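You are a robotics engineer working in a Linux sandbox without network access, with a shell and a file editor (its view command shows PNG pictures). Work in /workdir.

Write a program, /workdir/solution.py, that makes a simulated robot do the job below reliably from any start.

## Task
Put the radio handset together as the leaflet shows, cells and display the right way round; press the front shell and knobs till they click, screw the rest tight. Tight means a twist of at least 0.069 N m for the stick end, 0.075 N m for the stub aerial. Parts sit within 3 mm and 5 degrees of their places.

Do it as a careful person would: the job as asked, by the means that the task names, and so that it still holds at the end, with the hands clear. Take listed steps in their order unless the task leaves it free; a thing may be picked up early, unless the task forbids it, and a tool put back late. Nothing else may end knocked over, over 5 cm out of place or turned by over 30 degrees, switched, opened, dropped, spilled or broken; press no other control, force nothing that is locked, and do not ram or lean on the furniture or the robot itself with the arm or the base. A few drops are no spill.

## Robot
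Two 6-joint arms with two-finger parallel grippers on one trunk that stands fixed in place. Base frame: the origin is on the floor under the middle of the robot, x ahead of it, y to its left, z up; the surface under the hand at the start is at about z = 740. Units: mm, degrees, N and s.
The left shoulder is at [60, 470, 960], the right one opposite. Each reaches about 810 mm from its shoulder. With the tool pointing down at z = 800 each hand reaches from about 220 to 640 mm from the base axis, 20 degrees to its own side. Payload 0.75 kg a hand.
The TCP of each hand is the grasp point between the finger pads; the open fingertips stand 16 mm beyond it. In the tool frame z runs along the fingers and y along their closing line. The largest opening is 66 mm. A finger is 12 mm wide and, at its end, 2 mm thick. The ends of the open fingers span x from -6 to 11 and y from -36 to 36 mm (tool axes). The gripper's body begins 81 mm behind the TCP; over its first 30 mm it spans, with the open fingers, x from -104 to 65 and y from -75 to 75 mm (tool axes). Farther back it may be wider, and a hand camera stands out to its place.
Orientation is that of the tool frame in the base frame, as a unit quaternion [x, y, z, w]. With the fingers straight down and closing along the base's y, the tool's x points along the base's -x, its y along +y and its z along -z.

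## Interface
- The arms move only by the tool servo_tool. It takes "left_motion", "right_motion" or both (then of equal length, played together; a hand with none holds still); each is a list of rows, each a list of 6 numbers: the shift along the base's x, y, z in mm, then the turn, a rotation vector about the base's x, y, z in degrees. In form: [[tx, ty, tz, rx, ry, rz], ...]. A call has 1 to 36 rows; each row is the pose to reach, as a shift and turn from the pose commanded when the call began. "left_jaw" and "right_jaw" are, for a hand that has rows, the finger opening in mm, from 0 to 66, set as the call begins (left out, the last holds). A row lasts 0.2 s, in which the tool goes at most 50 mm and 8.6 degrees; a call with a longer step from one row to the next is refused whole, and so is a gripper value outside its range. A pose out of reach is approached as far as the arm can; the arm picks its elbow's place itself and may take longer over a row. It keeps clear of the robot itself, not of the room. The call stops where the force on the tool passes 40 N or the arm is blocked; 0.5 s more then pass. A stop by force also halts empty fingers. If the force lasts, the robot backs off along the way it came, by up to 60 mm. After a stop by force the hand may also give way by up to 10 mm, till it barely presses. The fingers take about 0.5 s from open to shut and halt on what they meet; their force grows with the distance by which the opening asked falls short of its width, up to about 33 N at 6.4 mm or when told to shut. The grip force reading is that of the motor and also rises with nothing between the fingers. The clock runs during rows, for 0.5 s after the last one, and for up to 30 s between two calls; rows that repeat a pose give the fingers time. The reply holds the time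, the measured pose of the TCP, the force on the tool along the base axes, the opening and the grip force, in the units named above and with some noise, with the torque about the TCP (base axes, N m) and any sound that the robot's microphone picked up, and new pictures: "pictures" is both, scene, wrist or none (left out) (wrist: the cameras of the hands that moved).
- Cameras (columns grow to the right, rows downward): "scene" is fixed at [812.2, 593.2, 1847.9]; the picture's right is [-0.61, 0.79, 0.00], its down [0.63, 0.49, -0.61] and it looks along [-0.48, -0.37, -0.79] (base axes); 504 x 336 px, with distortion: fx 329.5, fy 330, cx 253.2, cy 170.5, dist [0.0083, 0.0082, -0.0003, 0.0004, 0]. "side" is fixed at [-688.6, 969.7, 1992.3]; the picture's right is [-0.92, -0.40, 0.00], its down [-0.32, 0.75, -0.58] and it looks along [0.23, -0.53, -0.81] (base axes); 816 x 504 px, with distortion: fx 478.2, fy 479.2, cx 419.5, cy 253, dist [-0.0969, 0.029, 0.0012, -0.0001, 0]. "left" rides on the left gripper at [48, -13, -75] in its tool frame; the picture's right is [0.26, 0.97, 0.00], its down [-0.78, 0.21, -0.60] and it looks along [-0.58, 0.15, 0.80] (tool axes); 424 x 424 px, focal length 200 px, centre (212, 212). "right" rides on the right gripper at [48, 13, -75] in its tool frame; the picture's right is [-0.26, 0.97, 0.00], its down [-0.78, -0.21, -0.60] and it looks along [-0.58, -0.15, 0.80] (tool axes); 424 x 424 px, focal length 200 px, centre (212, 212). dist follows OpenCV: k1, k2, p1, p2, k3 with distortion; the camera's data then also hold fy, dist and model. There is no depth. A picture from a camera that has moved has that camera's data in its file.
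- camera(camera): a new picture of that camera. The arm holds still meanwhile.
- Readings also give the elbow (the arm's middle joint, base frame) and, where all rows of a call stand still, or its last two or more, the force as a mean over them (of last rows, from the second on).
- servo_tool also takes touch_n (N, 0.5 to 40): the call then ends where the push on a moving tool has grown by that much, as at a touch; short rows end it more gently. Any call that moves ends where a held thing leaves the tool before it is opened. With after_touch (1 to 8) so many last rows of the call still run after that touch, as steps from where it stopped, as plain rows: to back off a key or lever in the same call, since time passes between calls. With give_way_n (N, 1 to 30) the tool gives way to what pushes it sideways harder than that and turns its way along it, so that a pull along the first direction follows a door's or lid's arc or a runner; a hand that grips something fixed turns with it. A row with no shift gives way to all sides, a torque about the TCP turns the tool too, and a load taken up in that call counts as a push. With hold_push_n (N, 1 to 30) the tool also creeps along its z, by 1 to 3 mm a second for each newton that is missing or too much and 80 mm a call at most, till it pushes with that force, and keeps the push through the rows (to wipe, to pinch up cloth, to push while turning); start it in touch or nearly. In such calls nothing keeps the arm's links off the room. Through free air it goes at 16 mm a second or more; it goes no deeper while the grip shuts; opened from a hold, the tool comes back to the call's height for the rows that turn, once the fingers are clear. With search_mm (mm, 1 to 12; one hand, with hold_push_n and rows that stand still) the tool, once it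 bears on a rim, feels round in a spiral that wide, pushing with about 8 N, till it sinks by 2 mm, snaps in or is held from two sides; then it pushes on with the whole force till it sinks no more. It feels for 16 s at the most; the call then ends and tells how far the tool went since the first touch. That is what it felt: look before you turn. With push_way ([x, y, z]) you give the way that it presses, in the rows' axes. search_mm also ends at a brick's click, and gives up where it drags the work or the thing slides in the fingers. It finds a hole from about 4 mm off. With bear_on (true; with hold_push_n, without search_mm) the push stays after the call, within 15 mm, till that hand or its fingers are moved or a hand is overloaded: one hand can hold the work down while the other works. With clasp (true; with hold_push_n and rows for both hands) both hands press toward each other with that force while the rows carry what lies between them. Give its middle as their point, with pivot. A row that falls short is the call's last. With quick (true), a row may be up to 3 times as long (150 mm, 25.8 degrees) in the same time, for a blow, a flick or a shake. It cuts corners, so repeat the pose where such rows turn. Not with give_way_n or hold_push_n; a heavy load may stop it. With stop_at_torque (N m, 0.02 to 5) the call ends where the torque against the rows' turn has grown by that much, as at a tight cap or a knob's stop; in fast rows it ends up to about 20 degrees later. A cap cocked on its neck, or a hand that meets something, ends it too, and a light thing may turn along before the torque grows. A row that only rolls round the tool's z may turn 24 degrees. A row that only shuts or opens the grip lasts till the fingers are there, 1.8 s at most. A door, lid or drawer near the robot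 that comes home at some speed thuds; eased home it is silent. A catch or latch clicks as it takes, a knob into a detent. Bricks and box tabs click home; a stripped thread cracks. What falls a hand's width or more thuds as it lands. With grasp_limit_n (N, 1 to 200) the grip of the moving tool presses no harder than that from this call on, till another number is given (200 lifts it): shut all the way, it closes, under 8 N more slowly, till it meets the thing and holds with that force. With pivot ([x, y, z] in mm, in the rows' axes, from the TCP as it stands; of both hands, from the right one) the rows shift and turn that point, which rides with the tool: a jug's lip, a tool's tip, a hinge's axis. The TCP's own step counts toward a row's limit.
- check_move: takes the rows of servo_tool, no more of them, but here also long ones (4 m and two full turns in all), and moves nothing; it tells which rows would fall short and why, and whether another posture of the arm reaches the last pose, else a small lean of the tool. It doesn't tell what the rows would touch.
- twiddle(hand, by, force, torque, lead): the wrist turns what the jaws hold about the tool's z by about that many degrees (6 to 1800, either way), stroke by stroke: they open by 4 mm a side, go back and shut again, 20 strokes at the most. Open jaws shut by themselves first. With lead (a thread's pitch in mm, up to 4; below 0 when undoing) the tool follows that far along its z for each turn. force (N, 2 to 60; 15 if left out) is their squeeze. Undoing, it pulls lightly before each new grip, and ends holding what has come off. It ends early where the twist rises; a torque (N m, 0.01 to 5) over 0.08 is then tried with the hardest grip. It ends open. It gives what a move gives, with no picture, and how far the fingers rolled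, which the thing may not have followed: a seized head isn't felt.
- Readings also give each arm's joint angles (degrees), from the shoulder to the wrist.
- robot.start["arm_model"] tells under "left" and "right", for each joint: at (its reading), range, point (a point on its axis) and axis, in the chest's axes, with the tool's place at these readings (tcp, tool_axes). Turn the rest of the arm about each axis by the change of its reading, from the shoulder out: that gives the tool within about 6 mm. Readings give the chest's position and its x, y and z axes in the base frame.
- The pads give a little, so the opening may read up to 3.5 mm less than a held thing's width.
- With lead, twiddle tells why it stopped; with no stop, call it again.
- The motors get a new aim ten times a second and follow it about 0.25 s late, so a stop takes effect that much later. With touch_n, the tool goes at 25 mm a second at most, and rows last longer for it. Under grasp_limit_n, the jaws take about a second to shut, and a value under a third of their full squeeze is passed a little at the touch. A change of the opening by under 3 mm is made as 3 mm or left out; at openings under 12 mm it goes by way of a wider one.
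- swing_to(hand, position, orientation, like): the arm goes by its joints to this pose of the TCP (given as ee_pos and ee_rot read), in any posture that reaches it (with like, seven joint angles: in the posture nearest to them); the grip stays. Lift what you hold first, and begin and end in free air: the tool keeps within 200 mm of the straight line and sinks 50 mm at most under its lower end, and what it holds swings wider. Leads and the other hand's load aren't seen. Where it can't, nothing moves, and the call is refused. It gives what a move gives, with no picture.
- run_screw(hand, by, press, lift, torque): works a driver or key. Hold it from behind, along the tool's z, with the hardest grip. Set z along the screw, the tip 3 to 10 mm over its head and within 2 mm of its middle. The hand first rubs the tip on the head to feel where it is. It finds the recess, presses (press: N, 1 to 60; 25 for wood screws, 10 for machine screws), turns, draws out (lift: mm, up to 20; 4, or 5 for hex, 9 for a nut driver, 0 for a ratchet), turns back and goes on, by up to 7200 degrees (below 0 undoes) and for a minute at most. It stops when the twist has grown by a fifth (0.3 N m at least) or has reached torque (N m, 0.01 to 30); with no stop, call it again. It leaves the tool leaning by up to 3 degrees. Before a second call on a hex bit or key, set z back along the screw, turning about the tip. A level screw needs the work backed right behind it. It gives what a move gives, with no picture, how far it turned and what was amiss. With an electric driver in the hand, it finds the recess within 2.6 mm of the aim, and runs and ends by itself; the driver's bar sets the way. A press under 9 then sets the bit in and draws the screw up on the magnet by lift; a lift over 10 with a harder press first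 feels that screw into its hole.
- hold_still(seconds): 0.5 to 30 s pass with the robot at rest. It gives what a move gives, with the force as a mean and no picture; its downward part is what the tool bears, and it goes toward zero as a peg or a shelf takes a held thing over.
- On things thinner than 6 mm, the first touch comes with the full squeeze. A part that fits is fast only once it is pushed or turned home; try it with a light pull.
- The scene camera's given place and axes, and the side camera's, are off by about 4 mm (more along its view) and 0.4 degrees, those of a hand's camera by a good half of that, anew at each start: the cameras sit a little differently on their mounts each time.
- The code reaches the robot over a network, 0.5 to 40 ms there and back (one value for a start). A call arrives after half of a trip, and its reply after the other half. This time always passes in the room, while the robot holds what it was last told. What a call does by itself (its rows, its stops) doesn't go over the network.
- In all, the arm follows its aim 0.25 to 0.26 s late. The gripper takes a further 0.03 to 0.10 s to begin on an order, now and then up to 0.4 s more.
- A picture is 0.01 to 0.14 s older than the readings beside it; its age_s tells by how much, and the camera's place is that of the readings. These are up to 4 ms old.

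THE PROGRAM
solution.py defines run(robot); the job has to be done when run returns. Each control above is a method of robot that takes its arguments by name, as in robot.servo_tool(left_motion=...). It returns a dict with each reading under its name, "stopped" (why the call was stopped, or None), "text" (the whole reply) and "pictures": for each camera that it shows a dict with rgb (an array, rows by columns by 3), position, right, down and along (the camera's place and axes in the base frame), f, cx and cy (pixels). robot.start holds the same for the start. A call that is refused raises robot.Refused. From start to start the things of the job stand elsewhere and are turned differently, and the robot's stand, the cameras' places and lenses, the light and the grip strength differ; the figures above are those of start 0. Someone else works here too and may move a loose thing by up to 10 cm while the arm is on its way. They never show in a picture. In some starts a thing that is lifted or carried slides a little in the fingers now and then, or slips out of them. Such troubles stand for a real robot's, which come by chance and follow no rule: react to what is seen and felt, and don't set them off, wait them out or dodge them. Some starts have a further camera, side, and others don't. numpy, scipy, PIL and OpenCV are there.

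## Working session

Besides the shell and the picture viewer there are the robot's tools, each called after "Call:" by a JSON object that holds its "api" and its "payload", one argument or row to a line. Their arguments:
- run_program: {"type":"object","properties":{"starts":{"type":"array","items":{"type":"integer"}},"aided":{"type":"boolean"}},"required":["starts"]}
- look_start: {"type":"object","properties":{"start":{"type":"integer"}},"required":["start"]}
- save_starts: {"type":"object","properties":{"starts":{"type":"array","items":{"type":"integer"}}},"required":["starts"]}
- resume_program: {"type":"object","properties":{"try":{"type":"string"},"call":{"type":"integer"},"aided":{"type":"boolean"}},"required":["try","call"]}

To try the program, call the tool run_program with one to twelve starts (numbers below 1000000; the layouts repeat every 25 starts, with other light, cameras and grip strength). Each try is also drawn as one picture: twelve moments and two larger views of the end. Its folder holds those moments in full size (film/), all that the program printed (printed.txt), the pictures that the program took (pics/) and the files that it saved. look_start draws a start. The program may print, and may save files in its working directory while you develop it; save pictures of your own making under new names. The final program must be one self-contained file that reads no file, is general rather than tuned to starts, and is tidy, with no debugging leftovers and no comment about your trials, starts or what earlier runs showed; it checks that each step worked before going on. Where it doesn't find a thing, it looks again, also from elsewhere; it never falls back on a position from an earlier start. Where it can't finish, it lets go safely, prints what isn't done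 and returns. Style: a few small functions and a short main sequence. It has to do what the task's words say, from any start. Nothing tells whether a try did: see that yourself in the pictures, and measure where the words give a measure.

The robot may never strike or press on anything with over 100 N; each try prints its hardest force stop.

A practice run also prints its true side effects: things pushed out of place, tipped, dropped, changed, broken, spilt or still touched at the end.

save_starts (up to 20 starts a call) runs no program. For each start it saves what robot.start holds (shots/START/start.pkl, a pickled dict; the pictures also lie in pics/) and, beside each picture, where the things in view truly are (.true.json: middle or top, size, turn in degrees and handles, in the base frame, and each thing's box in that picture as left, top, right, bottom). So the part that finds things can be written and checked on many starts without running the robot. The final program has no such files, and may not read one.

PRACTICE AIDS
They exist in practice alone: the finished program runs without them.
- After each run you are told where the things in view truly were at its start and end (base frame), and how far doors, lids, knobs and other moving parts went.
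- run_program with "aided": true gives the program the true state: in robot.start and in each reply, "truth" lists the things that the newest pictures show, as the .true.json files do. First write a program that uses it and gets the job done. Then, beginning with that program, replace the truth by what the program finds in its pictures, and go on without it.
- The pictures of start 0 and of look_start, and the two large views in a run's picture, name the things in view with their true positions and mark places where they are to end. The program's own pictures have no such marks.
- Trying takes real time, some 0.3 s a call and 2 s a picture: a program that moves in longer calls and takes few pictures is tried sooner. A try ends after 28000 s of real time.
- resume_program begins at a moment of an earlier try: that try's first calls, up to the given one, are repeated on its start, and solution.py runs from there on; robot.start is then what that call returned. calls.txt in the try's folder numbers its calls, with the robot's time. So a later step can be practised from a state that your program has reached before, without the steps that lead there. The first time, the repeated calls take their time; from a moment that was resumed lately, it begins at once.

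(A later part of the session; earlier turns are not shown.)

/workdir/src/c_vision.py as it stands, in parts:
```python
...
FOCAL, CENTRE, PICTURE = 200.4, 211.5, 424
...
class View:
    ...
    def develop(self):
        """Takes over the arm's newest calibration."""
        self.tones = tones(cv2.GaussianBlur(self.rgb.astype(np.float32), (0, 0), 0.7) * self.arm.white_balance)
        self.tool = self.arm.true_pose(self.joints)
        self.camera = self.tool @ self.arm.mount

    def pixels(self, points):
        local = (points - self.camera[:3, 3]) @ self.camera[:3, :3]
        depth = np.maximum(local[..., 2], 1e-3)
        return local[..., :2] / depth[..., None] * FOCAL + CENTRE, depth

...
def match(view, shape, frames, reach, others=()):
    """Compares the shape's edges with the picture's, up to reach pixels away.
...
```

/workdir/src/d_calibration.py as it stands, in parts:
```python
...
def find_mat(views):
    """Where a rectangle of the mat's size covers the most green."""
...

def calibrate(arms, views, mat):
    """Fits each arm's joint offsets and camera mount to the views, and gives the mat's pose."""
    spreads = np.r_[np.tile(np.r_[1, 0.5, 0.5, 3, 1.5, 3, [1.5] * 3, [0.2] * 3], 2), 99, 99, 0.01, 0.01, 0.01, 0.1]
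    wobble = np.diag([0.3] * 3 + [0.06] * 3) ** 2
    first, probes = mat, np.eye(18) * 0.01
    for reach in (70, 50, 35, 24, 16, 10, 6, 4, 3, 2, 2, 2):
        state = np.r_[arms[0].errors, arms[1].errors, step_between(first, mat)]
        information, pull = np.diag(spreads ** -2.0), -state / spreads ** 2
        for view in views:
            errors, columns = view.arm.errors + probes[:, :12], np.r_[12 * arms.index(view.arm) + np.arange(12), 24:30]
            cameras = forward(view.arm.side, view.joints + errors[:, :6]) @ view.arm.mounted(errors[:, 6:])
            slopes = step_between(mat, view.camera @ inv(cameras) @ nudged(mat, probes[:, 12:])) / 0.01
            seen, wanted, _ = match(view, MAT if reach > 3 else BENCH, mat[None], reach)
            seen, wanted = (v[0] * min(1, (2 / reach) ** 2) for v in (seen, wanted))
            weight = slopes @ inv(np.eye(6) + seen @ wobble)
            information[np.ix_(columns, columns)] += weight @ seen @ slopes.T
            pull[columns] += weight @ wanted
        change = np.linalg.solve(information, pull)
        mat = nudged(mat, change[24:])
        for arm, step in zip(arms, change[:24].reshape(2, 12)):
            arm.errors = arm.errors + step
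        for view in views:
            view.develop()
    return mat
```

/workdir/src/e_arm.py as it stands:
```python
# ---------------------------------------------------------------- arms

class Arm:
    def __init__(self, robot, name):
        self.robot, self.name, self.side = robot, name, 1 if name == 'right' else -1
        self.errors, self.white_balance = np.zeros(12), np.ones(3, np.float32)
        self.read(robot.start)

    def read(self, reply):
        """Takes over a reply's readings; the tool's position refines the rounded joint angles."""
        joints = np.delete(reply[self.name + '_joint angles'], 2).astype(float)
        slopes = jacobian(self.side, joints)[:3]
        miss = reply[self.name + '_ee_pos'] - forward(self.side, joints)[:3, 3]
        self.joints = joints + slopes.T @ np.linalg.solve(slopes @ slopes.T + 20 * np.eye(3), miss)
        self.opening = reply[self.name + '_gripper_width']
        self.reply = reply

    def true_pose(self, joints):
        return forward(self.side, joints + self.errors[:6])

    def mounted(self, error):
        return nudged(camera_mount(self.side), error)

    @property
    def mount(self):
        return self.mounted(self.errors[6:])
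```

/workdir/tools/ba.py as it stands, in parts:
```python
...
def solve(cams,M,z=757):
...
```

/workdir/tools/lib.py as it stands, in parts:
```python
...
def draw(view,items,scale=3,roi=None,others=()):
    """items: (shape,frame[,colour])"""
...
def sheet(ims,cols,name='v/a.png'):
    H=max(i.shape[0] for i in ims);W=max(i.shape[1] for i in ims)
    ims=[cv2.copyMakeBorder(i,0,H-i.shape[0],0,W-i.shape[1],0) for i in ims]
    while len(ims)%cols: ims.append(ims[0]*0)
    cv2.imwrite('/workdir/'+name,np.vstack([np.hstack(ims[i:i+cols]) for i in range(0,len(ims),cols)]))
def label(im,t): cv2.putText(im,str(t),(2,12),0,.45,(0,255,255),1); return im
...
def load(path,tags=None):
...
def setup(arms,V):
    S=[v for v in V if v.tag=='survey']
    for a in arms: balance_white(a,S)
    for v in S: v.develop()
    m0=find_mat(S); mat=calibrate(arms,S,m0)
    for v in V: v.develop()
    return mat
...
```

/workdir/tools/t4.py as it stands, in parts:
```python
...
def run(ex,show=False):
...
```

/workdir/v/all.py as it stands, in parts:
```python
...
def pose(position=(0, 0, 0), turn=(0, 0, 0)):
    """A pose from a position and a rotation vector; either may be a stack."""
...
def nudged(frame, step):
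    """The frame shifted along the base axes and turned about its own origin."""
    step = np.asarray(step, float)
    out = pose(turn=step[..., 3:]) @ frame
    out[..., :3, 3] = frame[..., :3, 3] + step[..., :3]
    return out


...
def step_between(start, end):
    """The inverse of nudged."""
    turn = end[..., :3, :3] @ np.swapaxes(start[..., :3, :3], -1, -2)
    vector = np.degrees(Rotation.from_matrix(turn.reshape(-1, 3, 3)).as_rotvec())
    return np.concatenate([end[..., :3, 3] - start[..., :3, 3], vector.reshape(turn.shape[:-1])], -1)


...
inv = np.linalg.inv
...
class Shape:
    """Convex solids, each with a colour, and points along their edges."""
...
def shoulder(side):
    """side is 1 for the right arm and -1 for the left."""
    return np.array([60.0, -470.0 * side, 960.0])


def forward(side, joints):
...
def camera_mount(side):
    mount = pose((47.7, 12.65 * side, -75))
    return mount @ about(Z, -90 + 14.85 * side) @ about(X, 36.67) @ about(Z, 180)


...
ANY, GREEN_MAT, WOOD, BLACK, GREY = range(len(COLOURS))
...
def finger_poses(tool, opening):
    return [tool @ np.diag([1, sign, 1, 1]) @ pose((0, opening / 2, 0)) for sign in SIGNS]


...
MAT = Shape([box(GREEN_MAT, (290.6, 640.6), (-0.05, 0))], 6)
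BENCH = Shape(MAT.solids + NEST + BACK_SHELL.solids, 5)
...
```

```bash
cd /workdir && sed -i '/^for ex in/d; /^run(.t.,True)/d' tools/t4.py && cat >> tools/t4.py <<'E'
for ex in ('trl','trs','trg'): run(ex)
import io,contextlib
b=io.StringIO()
with contextlib.redirect_stdout(b): run('tr',True)
for l in b.getvalue().split('\n')[:26]:
    v=l.replace('[',' ').replace(']',' ').split(); print(*v[:3],'|',*v[3:6],'|',*v[15:])
E
python tools/t4.py
```

```text
trl 1500 mean [ 0.46  0.05 -0.62  0.02 -0.04  0.    1.53  0.13  0.14  0.01  0.04 -0.31 -0.32] sd [2.06 1.15 1.98 0.16 0.13 0.02 4.05 2.   1.07 0.23 0.25 0.49 0.75]
trs 1468 mean [ 0.48  0.05 -0.57  0.02 -0.04  0.    0.68  0.08  0.63 -0.   -0.12 -0.13  0.25 -0.06] sd [2.03 1.14 1.96 0.16 0.14 0.02 4.18 1.81 1.12 0.22 0.26 0.12 0.35 0.18]
trg 1371 mean [ 0.45  0.05 -0.49  0.02 -0.03  0.    0.58  0.27  1.06 -0.01 -0.07 -0.   -0.   -0.   -0.   -0.   -0.  ] sd [2.03 1.13 1.9  0.16 0.14 0.02 4.15 1.9  1.16 0.21 0.24 0.   0.   0.   0.   0.   0.  ]
100 1 41 | 1.13 0.47 -0.07 | 1.92 2.28 -1.22 -0.03 -0.44
100 -1 33 | 0.86 -0.28 -0.48 | 4.02 -1.65 -0.22 0.07 0.53
101 1 46 | 0.14 0.09 -0.22 | 1.76 0.43 1. 0.15 0.13
101 -1 53 | -0.5 -0.31 -0.1 | 3.08 1.3 -0.64 -0.26 0.32
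102 1 119 | 1.98 -0.11 0.27 | 3.62 3.07 -0.83 -0.35 -0.09
102 -1 80 | 0.54 -0.48 -0.39 | -3.07 -2.72 -0.41 0.27 0.51
103 1 51 | -0.14 0.18 -0.51 | 5.08 -0.49 -0.39 0.19 0.18
103 -1 84 | -0.83 0.22 -0.39 | -5.85 0.61 -0.9 -0.17 -0.13
104 1 48 | -0.31 0.27 0.15 | 2.21 -0.94 2.46 0.12 -0.13
104 -1 36 | 0.83 0.58 0.02 | 0.06 -1.89 1.16 0.16 -0.51
105 1 61 | 1.26 0.48 -0.07 | 2.52 3.38 0.79 -0.36 -0.39
105 -1 50 | -0.1 0.04 -0.11 | 4.12 -0.16 0.43 0.1 -0.03
106 1 41 | 0.35 0.31 -0.11 | -5.5 0.54 0.75 0.05 -0.21
106 -1 26 | -0.7 0.41 -0.14 | 0.3 1.42 -0.57 -0.25 -0.31
107 1 79 | -0.91 -0.18 -0.46 | -1.8 -2.92 -0.54 0.04 0.15
107 -1 46 | -0.72 -0.16 0.37 | 5.92 1.69 0.28 -0.14 -0.06
108 1 54 | 0.3 -0.58 0.17 | -0.45 0.41 0.37 -0.07 0.43
108 -1 45 | -0. 0.55 0.07 | 11.8 0.71 -0.91 0.03 -0.49
109 1 68 | -0.35 0.07 -0.61 | -2.93 -0.86 0.09 0.34 0.35
109 -1 33 | 0.1 0.19 -0.16 | -1.52 0.46 0.18 -0.17 -0.05
110 1 52 | -0.55 0.13 -0.3 | -4.07 -2.06 1.04 0.3 0.11
110 -1 53 | -0.57 0.65 0.01 | -2.23 1.4 0.09 -0.21 -0.59
111 1 56 | 0.04 0.25 0.24 | -1.02 -0.81 1.2 0.18 -0.22
111 -1 43 | -0.43 0.32 -0.06 | 5.16 1.73 0.19 -0.23 -0.22
23 1 279 | 0.3 0.05 0.1 | 3.29 0.4 0.56 -0.02 -0.06
23 -1 31 | 1.03 0.14 -0.43 | 2.52 -3.36 -1.86 0.22 -0.1
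```

```bash
cd /workdir && python - <<'E'
s=open('src/d_calibration.py').read()
s=s[:s.index('def calibrate')]+'''def calibrate(arm, views, mat, reaches):
    """Fits the errors of the arm's joints, camera mount and base so that its views show the bench where it is."""
    spreads = np.r_[1, 0.5, 0.5, 3, 1.5, 3, 2, 2, 2, 0.2, 0.2, 0.2, 10, 10, 1.5, 0.35, 0.35, 0.01]
    wobble = np.diag([0.2] * 3 + [0.04] * 3) ** 2
    for reach in reaches:
        information, pull = np.diag(spreads ** -2.0), -arm.errors / spreads ** 2
        probes = arm.errors + np.eye(len(spreads)) * 0.01
        for view in views:
            cameras = arm.true_pose(view.joints, probes) @ arm.mount(probes)
            slopes = step_between(mat, view.camera @ inv(cameras) @ mat) / 0.01
            seen, wanted, _ = match(view, MAT if reach > 3 else BENCH, mat[None], reach)
            seen, wanted = (v[0] * min(1, (2 / reach) ** 2) for v in (seen, wanted))
            weight = slopes @ inv(np.eye(6) + seen @ wobble)
            information += weight @ seen @ slopes.T
            pull += weight @ wanted
        arm.errors = arm.errors + np.linalg.solve(information, pull)
        for view in views:
            view.locate()


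'''
open('src/d_calibration.py','w').write(s)
s=open('src/e_arm.py').read()
s=s.replace("np.zeros(12)","np.zeros(18)")
s=s[:s.index('    def true_pose')]+'''    def base(self, errors):
        return pose(shoulder(self.side) + errors[..., 12:15], errors[..., 15:]) @ pose(-shoulder(self.side))

    def true_pose(self, joints, errors=None):
        errors = self.errors if errors is None else errors
        return self.base(errors) @ forward(self.side, joints + errors[..., :6])

    def mount(self, errors=None):
        return nudged(camera_mount(self.side), (self.errors if errors is None else errors)[..., 6:12])


'''
open('src/e_arm.py','w').write(s)
s=open('src/c_vision.py').read()
s=s.replace('''        """Takes over the arm's newest calibration."""
''','').replace('''        self.tool = self.arm.true_pose''','''        self.locate()

    def locate(self):
        self.tool = self.arm.true_pose''').replace("self.arm.mount\n","self.arm.mount()\n")
open('src/c_vision.py','w').write(s)
s=open('tools/lib.py').read()
s=s.replace("m0=find_mat(S); mat=calibrate(arms,S,m0)","mat=find_mat(S); mat=pose((np.round((mat[0,3]-10)/50)*50+10,np.round((mat[1,3]-30)/50)*50+30,754))\n    for a in arms:\n        calibrate(a,[v for v in S if v.arm is a],mat,(70,50,35,24,16,10,6,4,3,2,2,2))\n        if len(V)>len(S): calibrate(a,[v for v in V if v.arm is a and v.tag in('survey','back') and not v.develop()],mat,(3,2,2,2))")
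s+='''
def calibrated(name):
    arms,V,T=load(name); f='/workdir/runs/'+name+'/cal.pkl'
    if os.path.exists(f):
        mat,E=pickle.load(open(f,'rb'))
        for a,(e,w) in zip(arms,E): a.errors,a.white_balance=e,w
        for v in V: v.develop()
    else: mat=setup(arms,V); pickle.dump((mat,[(a.errors,a.white_balance) for a in arms]),open(f,'wb'))
    return arms,V,T,mat
ALL=[f'011_start{s}' for s in range(100,112)]
'''
open('tools/lib.py','w').write(s)
E
cat > tools/fingerfit.py <<'E'
from lib import *
VS=[]
for n in ALL+['012_start23']:
    arms,V,T,mat=calibrated(n)
    VS+=[v for v in V if v.tag=='finger'] if '012' in n else [V[0],V[10]]
    if '012' in n: G=[v for v in V if v.tag=='gripper']; A23=arms
for v in VS: v.shows=lambda p,o=(),margin=1,v=v:(abs(v.pixels(p)[0]-CENTRE)<207).all(-1)
p=dict(zt=16,xa=-2.5,xb=9.5,y0=0,tt=1.5,z2=-45,xa2=-24,xb2=27,z1=-30,W=22)
def build(p):
    f=(p['z1']-p['zt'])/(p['z2']-p['zt']); lv=[((p['xa'],p['xb']),(p['y0'],p['tt']),p['zt']),((p['xa']+(p['xa2']-p['xa'])*f,p['xb']+(p['xb2']-p['xb'])*f),(p['y0'],p['W']),p['z1']),((p['xa2'],p['xb2']),(p['y0'],p['W']),p['z2'])]
    return Shape([(BLACK,np.array([(x,y,z) for xs,ys,z in lv for x in xs for y in ys]))],1.5)
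def score(reach):
    sh=build(p); sh.sharp[:]=False; r=sum(match(v,sh,np.array(finger_poses(v.tool,v.opening)),reach)[2].sum(0) for v in VS); return r[0]/r[1]
for reach,sts in((12,(2,)),(8,(1.5,.7)),(5,(1,.4)),(3,(.5,.2)),(3,(.3,.1))):
    best=score(reach)
    for rep in range(2):
      for k in p:
        for st in sts:
            for sg in(1,-1):
                moved=False
                for _ in range(6):
                    p[k]+=sg*st; s=score(reach) if p['tt']>p['y0']+.1 and k!='z2' else 0
                    if s>best+1e-4: best=s; moved=True
                    else: p[k]-=sg*st; break
                if moved: break
    print(reach,'%.3f'%best,{k:round(x,2) for k,x in p.items()},flush=True)
sh=build(p)
sheet([label(draw(v,[(sh,f) for f in finger_poses(v.tool,v.opening)],2,(70,120,350,340)),v.opening) for v in VS[0:3]+VS[24:30]],3)
E
time python tools/fingerfit.py
```

```text
12 0.236 {'zt': 4, 'xa': 9.5, 'xb': 5.5, 'y0': 0, 'tt': 1.5, 'z2': -45, 'xa2': -16, 'xb2': 21, 'z1': -26, 'W': 22}
8 0.221 {'zt': -1.2, 'xa': 9.5, 'xb': 10.0, 'y0': 2.2, 'tt': 3.0, 'z2': -45.0, 'xa2': -17.5, 'xb2': 21.0, 'z1': -20.0, 'W': 21.3}
5 0.183 {'zt': -1.2, 'xa': 5.1, 'xb': 10.0, 'y0': 3.6, 'tt': 4.0, 'z2': -45.0, 'xa2': -20.5, 'xb2': 21.0, 'z1': -20.0, 'W': 21.3}
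3 0.138 {'zt': -1.2, 'xa': 1.9, 'xb': 9.8, 'y0': 3.8, 'tt': 4.0, 'z2': -45.0, 'xa2': -20.5, 'xb2': 21.2, 'z1': -20.0, 'W': 21.3}
3 0.139 {'zt': -1.2, 'xa': 1.6, 'xb': 9.7, 'y0': 3.8, 'tt': 4.0, 'z2': -45.0, 'xa2': -20.5, 'xb2': 21.5, 'z1': -19.9, 'W': 21.3}
real	0m55.107s
user	0m50.693s
sys	0m4.103s
```

View /workdir/v/a.png

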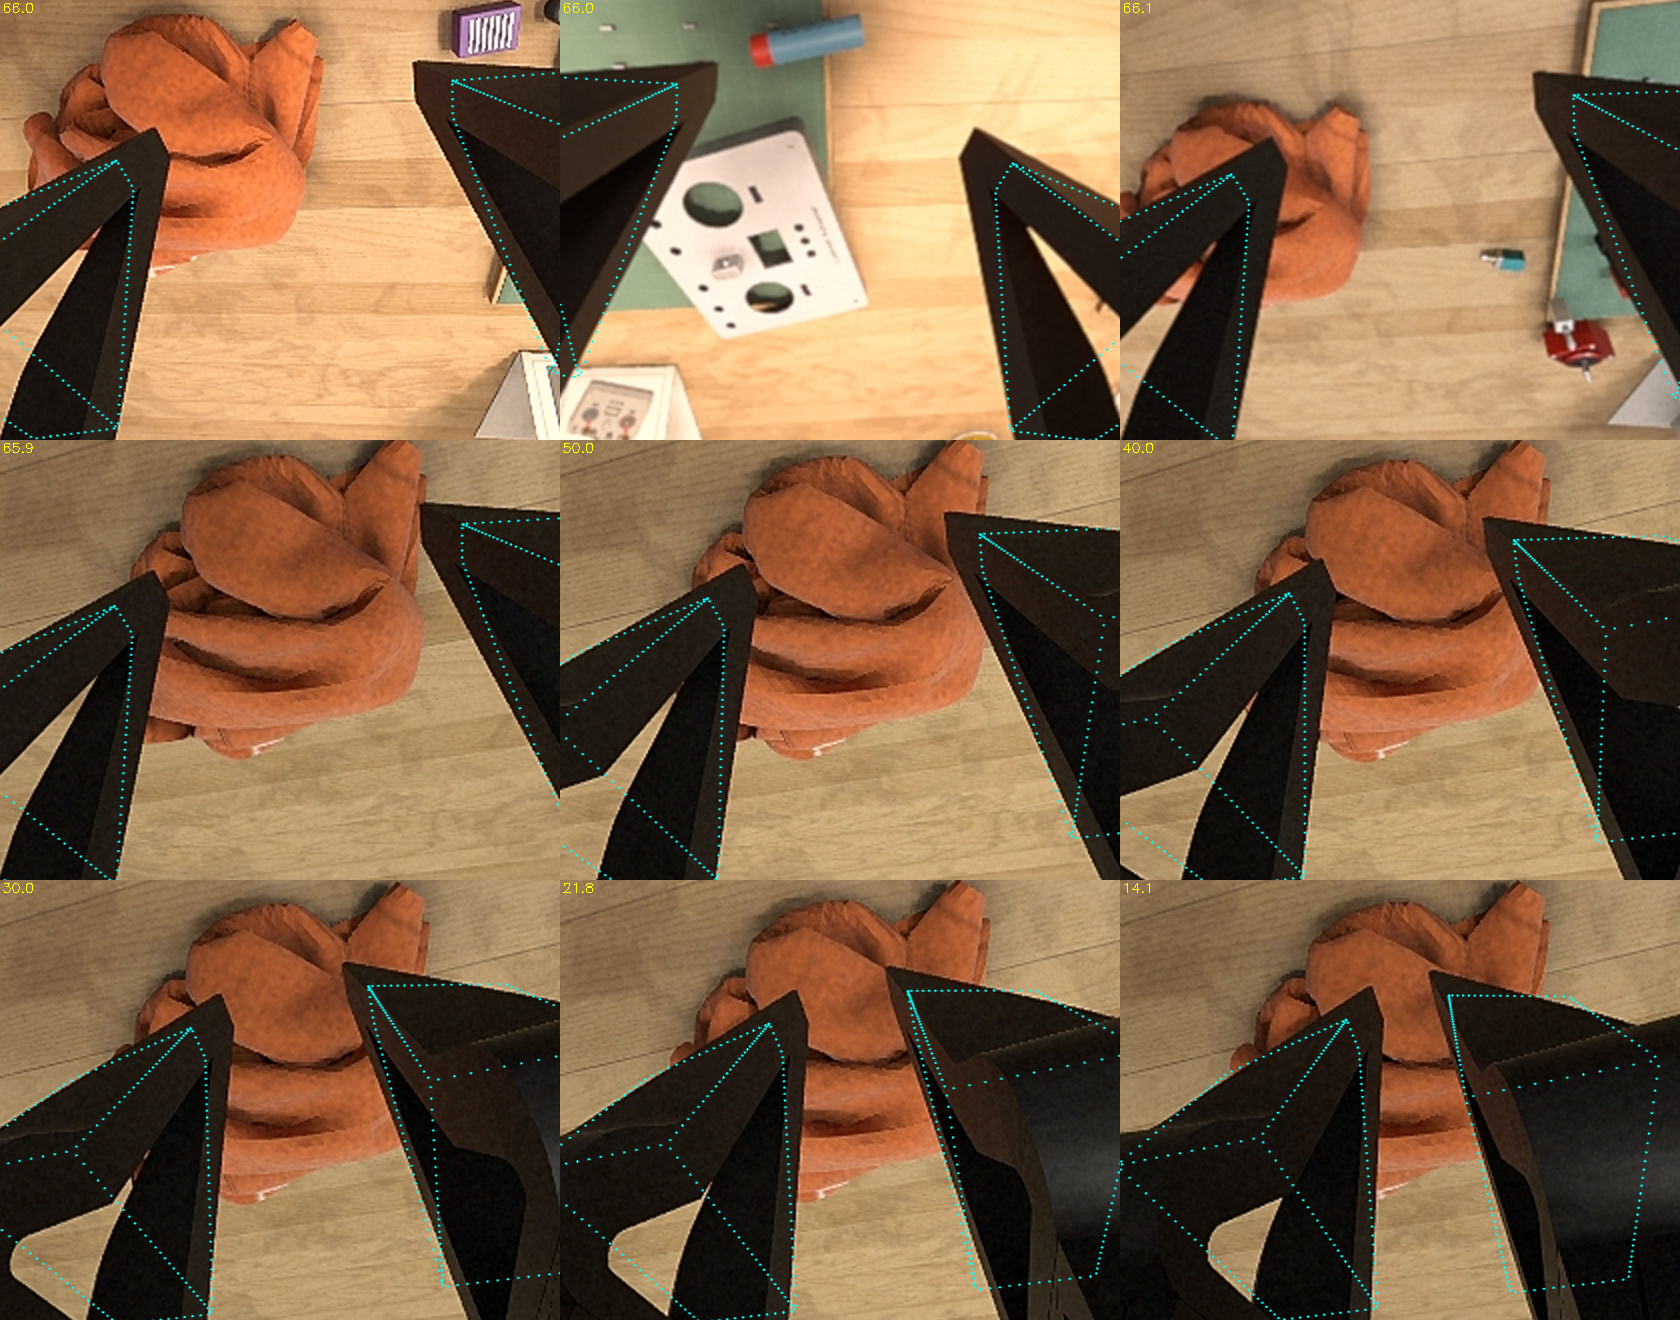

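```bash
cd /workdir && ls -la . src tools && wc -l src/*.py tools/*.py
```

```text
.:
total 44
drwxr-xr-x  9 agent agent 4096 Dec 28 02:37 .
drwxr-xr-x 22 root  root  4096 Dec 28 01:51 ..
drwxr-xr-x  2 agent agent 4096 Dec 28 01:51 pics
drwxr-xr-x 23 agent agent 4096 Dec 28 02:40 runs
drwxr-xr-x 30 agent agent 4096 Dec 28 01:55 shots
-rw-r--r--  1 agent agent 3446 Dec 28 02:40 solution.py
drwxr-xr-x  2 agent agent 4096 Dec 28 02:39 src
drwxr-xr-x  3 agent agent 4096 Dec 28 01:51 start0
drwxr-xr-x  3 agent agent 4096 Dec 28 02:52 tools
drwxr-xr-x  2 agent agent 4096 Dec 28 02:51 v

src:
total 36
drwxr-xr-x 2 agent agent 4096 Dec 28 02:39 .
drwxr-xr-x 9 agent agent 4096 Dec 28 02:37 ..
-rw-r--r-- 1 agent agent 6792 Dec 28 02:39 a_geometry.py
-rw-r--r-- 1 agent agent 2506 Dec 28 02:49 b_models.py
-rw-r--r-- 1 agent agent 6015 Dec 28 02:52 c_vision.py
-rw-r--r-- 1 agent agent 2074 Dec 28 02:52 d_calibration.py
-rw-r--r-- 1 agent agent 1302 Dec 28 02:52 e_arm.py

tools:
total 124
drwxr-xr-x 3 agent agent 4096 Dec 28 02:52 .
drwxr-xr-x 9 agent agent 4096 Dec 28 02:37 ..
drwxr-xr-x 2 agent agent 4096 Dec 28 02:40 __pycache__
-rw-r--r-- 1 agent agent 4230 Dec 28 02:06 ba.py
-rw-r--r-- 1 agent agent 4206 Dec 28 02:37 cal0.py
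-rw-r--r-- 1 agent agent 1839 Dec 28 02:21 cover.py
-rw-r--r-- 1 agent agent 6641 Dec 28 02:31 dev.py
-rw-r--r-- 1 agent agent 1582 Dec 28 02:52 fingerfit.py
-rw-r--r-- 1 agent agent 1906 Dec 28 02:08 fitk.py
-rw-r--r-- 1 agent agent 1115 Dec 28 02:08 fitk2.py
-rw-r--r-- 1 agent agent 1122 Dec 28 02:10 fitk3.py
-rw-r--r-- 1 agent agent  447 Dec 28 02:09 gauge.py
-rw-r--r-- 1 agent agent 5119 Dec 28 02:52 lib.py
-rw-r--r-- 1 agent agent  391 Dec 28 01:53 lst.py
-rw-r--r-- 1 agent agent  694 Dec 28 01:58 mont.py
-rw-r--r-- 1 agent agent 1675 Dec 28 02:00 ortho.py
-rw-r--r-- 1 agent agent 3744 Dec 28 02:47 shellfit.py
-rw-r--r-- 1 agent agent  762 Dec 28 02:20 show.py
-rw-r--r-- 1 agent agent  726 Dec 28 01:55 stat.py
-rw-r--r-- 1 agent agent  653 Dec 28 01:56 stat2.py
-rw-r--r-- 1 agent agent 1196 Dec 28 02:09 sweep.py
-rw-r--r-- 1 agent agent 1143 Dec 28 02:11 sweep2.py
-rw-r--r-- 1 agent agent  447 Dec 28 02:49 t1.py
-rw-r--r-- 1 agent agent 1289 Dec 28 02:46 t2.py
-rw-r--r-- 1 agent agent  365 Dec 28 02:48 t3.py
-rw-r--r-- 1 agent agent 2617 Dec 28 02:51 t4.py
-rw-r--r-- 1 agent agent  277 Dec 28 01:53 up.py
  170 src/a_geometry.py
   46 src/b_models.py
  115 src/c_vision.py
   40 src/d_calibration.py
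   28 src/e_arm.py
   64 tools/ba.py
   68 tools/cal0.py
   25 tools/cover.py
  116 tools/dev.py
   28 tools/fingerfit.py
   28 tools/fitk.py
   18 tools/fitk2.py
   18 tools/fitk3.py
   11 tools/gauge.py
   82 tools/lib.py
    8 tools/lst.py
   12 tools/mont.py
   30 tools/ortho.py
   49 tools/shellfit.py
   11 tools/show.py
   13 tools/stat.py
   10 tools/stat2.py
   21 tools/sweep.py
   15 tools/sweep2.py
    7 tools/t1.py
   19 tools/t2.py
    8 tools/t3.py
   44 tools/t4.py
    7 tools/up.py
 1111 total
```

```bash
cd /workdir && cat src/a_geometry.py src/b_models.py
```

```text
"""Assembles the radio handset with two soft arms and their hand cameras.

Lengths are in mm, angles in degrees, and a pose is a 4 x 4 matrix in the base frame.
"""
import itertools

import cv2
import numpy as np
from scipy.spatial import ConvexHull
from scipy.spatial.transform import Rotation

TABLE_TOP, MAT_TOP = 740.0, 754.0
X, Y, Z = np.eye(3)


# ---------------------------------------------------------------- geometry

def pose(position=(0, 0, 0), turn=(0, 0, 0)):
    """A pose from a position and a rotation vector; either may be a stack."""
    position, turn = np.broadcast_arrays(np.asarray(position, float), np.asarray(turn, float))
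    out = np.zeros(turn.shape[:-1] + (4, 4))
    rotations = Rotation.from_rotvec(np.radians(turn.reshape(-1, 3))).as_matrix()
    out[..., :3, :3] = rotations.reshape(turn.shape[:-1] + (3, 3))
    out[..., :3, 3], out[..., 3, 3] = position, 1
    return out


def about(axis, angle):
    return pose(turn=np.multiply.outer(angle, axis))


def apply(frame, points):
    return points @ np.swapaxes(frame[..., :3, :3], -1, -2) + frame[..., None, :3, 3]


def nudged(frame, step):
    """The frame shifted along the base axes and turned about its own origin."""
    step = np.asarray(step, float)
    out = pose(turn=step[..., 3:]) @ frame
    out[..., :3, 3] = frame[..., :3, 3] + step[..., :3]
    return out


def shifted(frame, shift):
    return pose(shift) @ frame


def step_between(start, end):
    """The inverse of nudged."""
    turn = end[..., :3, :3] @ np.swapaxes(start[..., :3, :3], -1, -2)
    vector = np.degrees(Rotation.from_matrix(turn.reshape(-1, 3, 3)).as_rotvec())
    return np.concatenate([end[..., :3, 3] - start[..., :3, 3], vector.reshape(turn.shape[:-1])], -1)


def norm(vectors):
    return np.linalg.norm(vectors, axis=-1)


def unit(vectors):
    return vectors / (norm(vectors)[..., None] + 1e-12)


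def dot(a, b):
    return np.einsum('...i,...i->...', a, b)


inv = np.linalg.inv


def box(colour, size, heights, at=(0, 0)):
    corners = itertools.product((-size[0] / 2, size[0] / 2), (-size[1] / 2, size[1] / 2), heights)
    return colour, np.array(list(corners)) + (*at, 0)


def rod(colour, width, heights, at=(0, 0), sides=16):
    """An upright cylinder, or a cone where width is given for each height."""
    angles = np.arange(sides) * 2 * np.pi / sides
    radii = np.broadcast_to(width, len(heights)) / (1 + np.cos(np.pi / sides))
    return colour, np.array([(at[0] + r * np.cos(a), at[1] + r * np.sin(a), z)
                             for r, z in zip(radii, heights) for a in angles])


class Shape:
    """Convex solids, each with a colour, and points along their edges."""

    def __init__(self, solids, spacing=2.0):
        self.solids, self.spacing = solids, spacing
        self.corners = np.vstack([corners for _, corners in solids])
        self.radius = norm(self.corners).max()
        planes, samples = [], []
        for colour, corners in solids:
            hull = ConvexHull(corners)
            planes.append(np.unique(hull.equations.round(4), axis=0))
            for face, neighbours in enumerate(hull.neighbors):
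                for k, other in enumerate(neighbours):
                    normals = hull.equations[[face, other], :3]
                    if other > face and dot(*normals) < 0.9999:
                        a, b = corners[np.delete(hull.simplices[face], k)]
                        count = max(1, round(norm(b - a) / spacing))
                        samples += [(a + (b - a) * (i + 0.5) / count, (b - a) / count, normals,
                                     corners.mean(0), colour) for i in range(count)]
        self.points, self.tangents, self.normals, self.middles, self.colours = map(np.array, zip(*samples))
        self.sharp = dot(self.normals[:, 0], self.normals[:, 1]) < 0.8
        self.first_plane = np.cumsum([0] + [len(p) for p in planes[:-1]])
        self.planes = np.vstack(planes).T.astype(np.float32)

    def heights(self, points):
        return points.astype(np.float32) @ self.planes[:3] + self.planes[3]

    def distance(self, points):
        """How far each point lies outside the shape; never more than the true distance."""
        return np.maximum.reduceat(self.heights(points), self.first_plane, -1).min(-1)

    def hides(self, eye, points, margin=-0.25):
        """Whether the shape, grown by the margin, stands between the eye and each point."""
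        start, end = self.heights(eye) - margin, self.heights(points) - margin
        with np.errstate(all='ignore'):
            crossing = start / (start - end)
        enters = np.maximum.reduceat(np.where(start > 0, np.where(end > 0, 2, crossing), 0), self.first_plane, -1)
        leaves = np.minimum.reduceat(np.where(end > 0, crossing, 1), self.first_plane, -1)
        return (enters < leaves).any(-1)


# ---------------------------------------------------------------- kinematics

UPPER_ARM, UPPER_ARM_BEND, FOREARM, HAND = 305.84, 11.23, 300.05, 199.8


def shoulder(side):
    """side is 1 for the right arm and -1 for the left."""
    return np.array([60.0, -470.0 * side, 960.0])


def forward(side, joints):
    waist, lift, elbow, twist, wrist, roll = np.moveaxis(joints, -1, 0)
    links = [(Z * side, waist, 0), (Y, lift + UPPER_ARM_BEND, UPPER_ARM), (Y, elbow - UPPER_ARM_BEND, FOREARM),
             (Z * side, twist, 0), (Y, wrist, HAND), (Z * side, roll, 0)]
    frame = pose(shoulder(side))
    for axis, angle, length in links:
        frame = frame @ about(axis, angle)
        frame[..., :3, 3] += frame[..., :3, 2] * length
    return frame


def inverse(side, tool):
    """Joint angles for a tool pose; out of reach, the elbow comes out straight."""
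    reach = tool[..., :3, 3] - tool[..., :3, 2] * HAND - shoulder(side)
    span = norm(reach)

    def corner(near, far):
        return np.degrees(np.arccos(np.clip((near ** 2 + span ** 2 - far ** 2) / (2 * near * span), -1, 1)))

    waist = np.degrees(np.arctan2(reach[..., 1], reach[..., 0]))
    slope = np.degrees(np.arccos(reach[..., 2] / span))
    lift, forearm = slope - corner(UPPER_ARM, FOREARM) - UPPER_ARM_BEND, slope + corner(FOREARM, UPPER_ARM)
    rest = about(Y, -forearm) @ about(Z, -waist) @ tool
    twist, roll = np.arctan2(rest[..., 1, 2], rest[..., 0, 2]), np.arctan2(rest[..., 2, 1], -rest[..., 2, 0])
    wrist = np.degrees(np.arccos(np.clip(rest[..., 2, 2], -1, 1)))
    return np.stack([side * waist, lift, forearm - lift, side * np.degrees(twist), wrist, side * np.degrees(roll)], -1)


def jacobian(side, joints):
    return step_between(forward(side, joints), forward(side, joints + np.eye(6) * 0.01)).T / 0.01


def camera_mount(side):
    mount = pose((47.7, 12.65 * side, -75))
    return mount @ about(Z, -90 + 14.85 * side) @ about(X, 36.67) @ about(Z, 180)


# ---------------------------------------------------------------- models

COLOURS = dict(any=((0, 9), (-9, 9), (-9, 9)),
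               mat=((4.2, 5.4), (-0.24, -0.08), (0.08, 0.22)),
               wood=((4.4, 5.5), (0.12, 0.26), (0.2, 0.36)),
               black=((0, 4.3), (-0.08, 0.1), (-0.08, 0.1)),
               grey=((0, 9), (-0.04, 0.07), (-0.05, 0.08)))
COLOUR_RANGES = np.array(list(COLOURS.values()), np.float32)
ANY, GREEN_MAT, WOOD, BLACK, GREY = range(len(COLOURS))
SIGNS = (1, -1)

FINGER = Shape([(BLACK, np.array([(x, y, z) for xs, ys, z in [((-2.5, 9.5), (0, 2), 16), ((-28, 28), (0, 24), -50),
                                                               ((-28, 28), (0, 24), -81)] for x in xs for y in ys]))], 3)


def finger_poses(tool, opening):
    return [tool @ np.diag([1, sign, 1, 1]) @ pose((0, opening / 2, 0)) for sign in SIGNS]


def frame_walls(size, wall, heights, at=(0, 0), colour=GREY):
    """Four walls round an opening of the given size."""
    return [box(colour, np.where(axis, wall, np.add(size, 2 * wall)), heights, at + sign * axis * np.add(size, wall) / 2)
            for axis in np.eye(2) for sign in SIGNS]


FLOOR = 4.0
POCKETS = [((15.2, 15.2), 14, (54, sign * y)) for sign in SIGNS for y in (22, 50, 74)] + \
          [((51.2, 51.2), 12, (8, sign * 52)) for sign in SIGNS] + \
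          [((25.2, 33.2), 11, (22, 0)), ((29.2, 41.2), 13, (-14, 0))]
BACK_SHELL = Shape(
    [box(GREY, (138, 178), (0, FLOOR))] + frame_walls((134, 174), 3, (0, 12))
    + [wall for size, top, at in POCKETS for wall in frame_walls(size, 2, (FLOOR, top), at)]
    + [box(GREY, (9.5, 1.6), (FLOOR, 18), (-45, y)) for y in (-81, -13, 13, 81)]
    + [box(GREY, (2.2, 6), (FLOOR, 15), (x, y)) for x in (-34, -56) for y in (-71, -23, 23, 71)]
    + [box(GREY, (3.5, 4), (FLOOR, 19), (x, sign * y)) for sign in SIGNS
       for x, y in ((65, 35), (-65, 8), (18, 85), (-30, 85))]
    + [box(ANY, (3.2, 12.2), (FLOOR, 4.3), (-45, y)) for y in (-59, -35, 35, 59)]
    + [box(ANY, (12.2, 3.2), (FLOOR, 4.3), (-45, y)) for y in (-59, 35)]
    + [box(GREY, (24.5, 17.5), (0, 12), (82.3, 0)), rod(ANY, 9.2, (12, 27.3), (86, 0), 6),
       rod(ANY, (6, 6, 3.6), (27.3, 34, 35.2), (86, 0), 12)], 3)
NEST = [box(GREY, (5.3, 28), (0, 6), (a * 73.5, b * 49)) for a in SIGNS for b in SIGNS] + \
       [box(GREY, (108, 5.3), (0, 6), (0, sign * 93.5)) for sign in SIGNS]
MAT = Shape([box(GREEN_MAT, (290.6, 640.6), (-0.05, 0))], 6)
BENCH = Shape(MAT.solids + NEST + BACK_SHELL.solids, 5)
```

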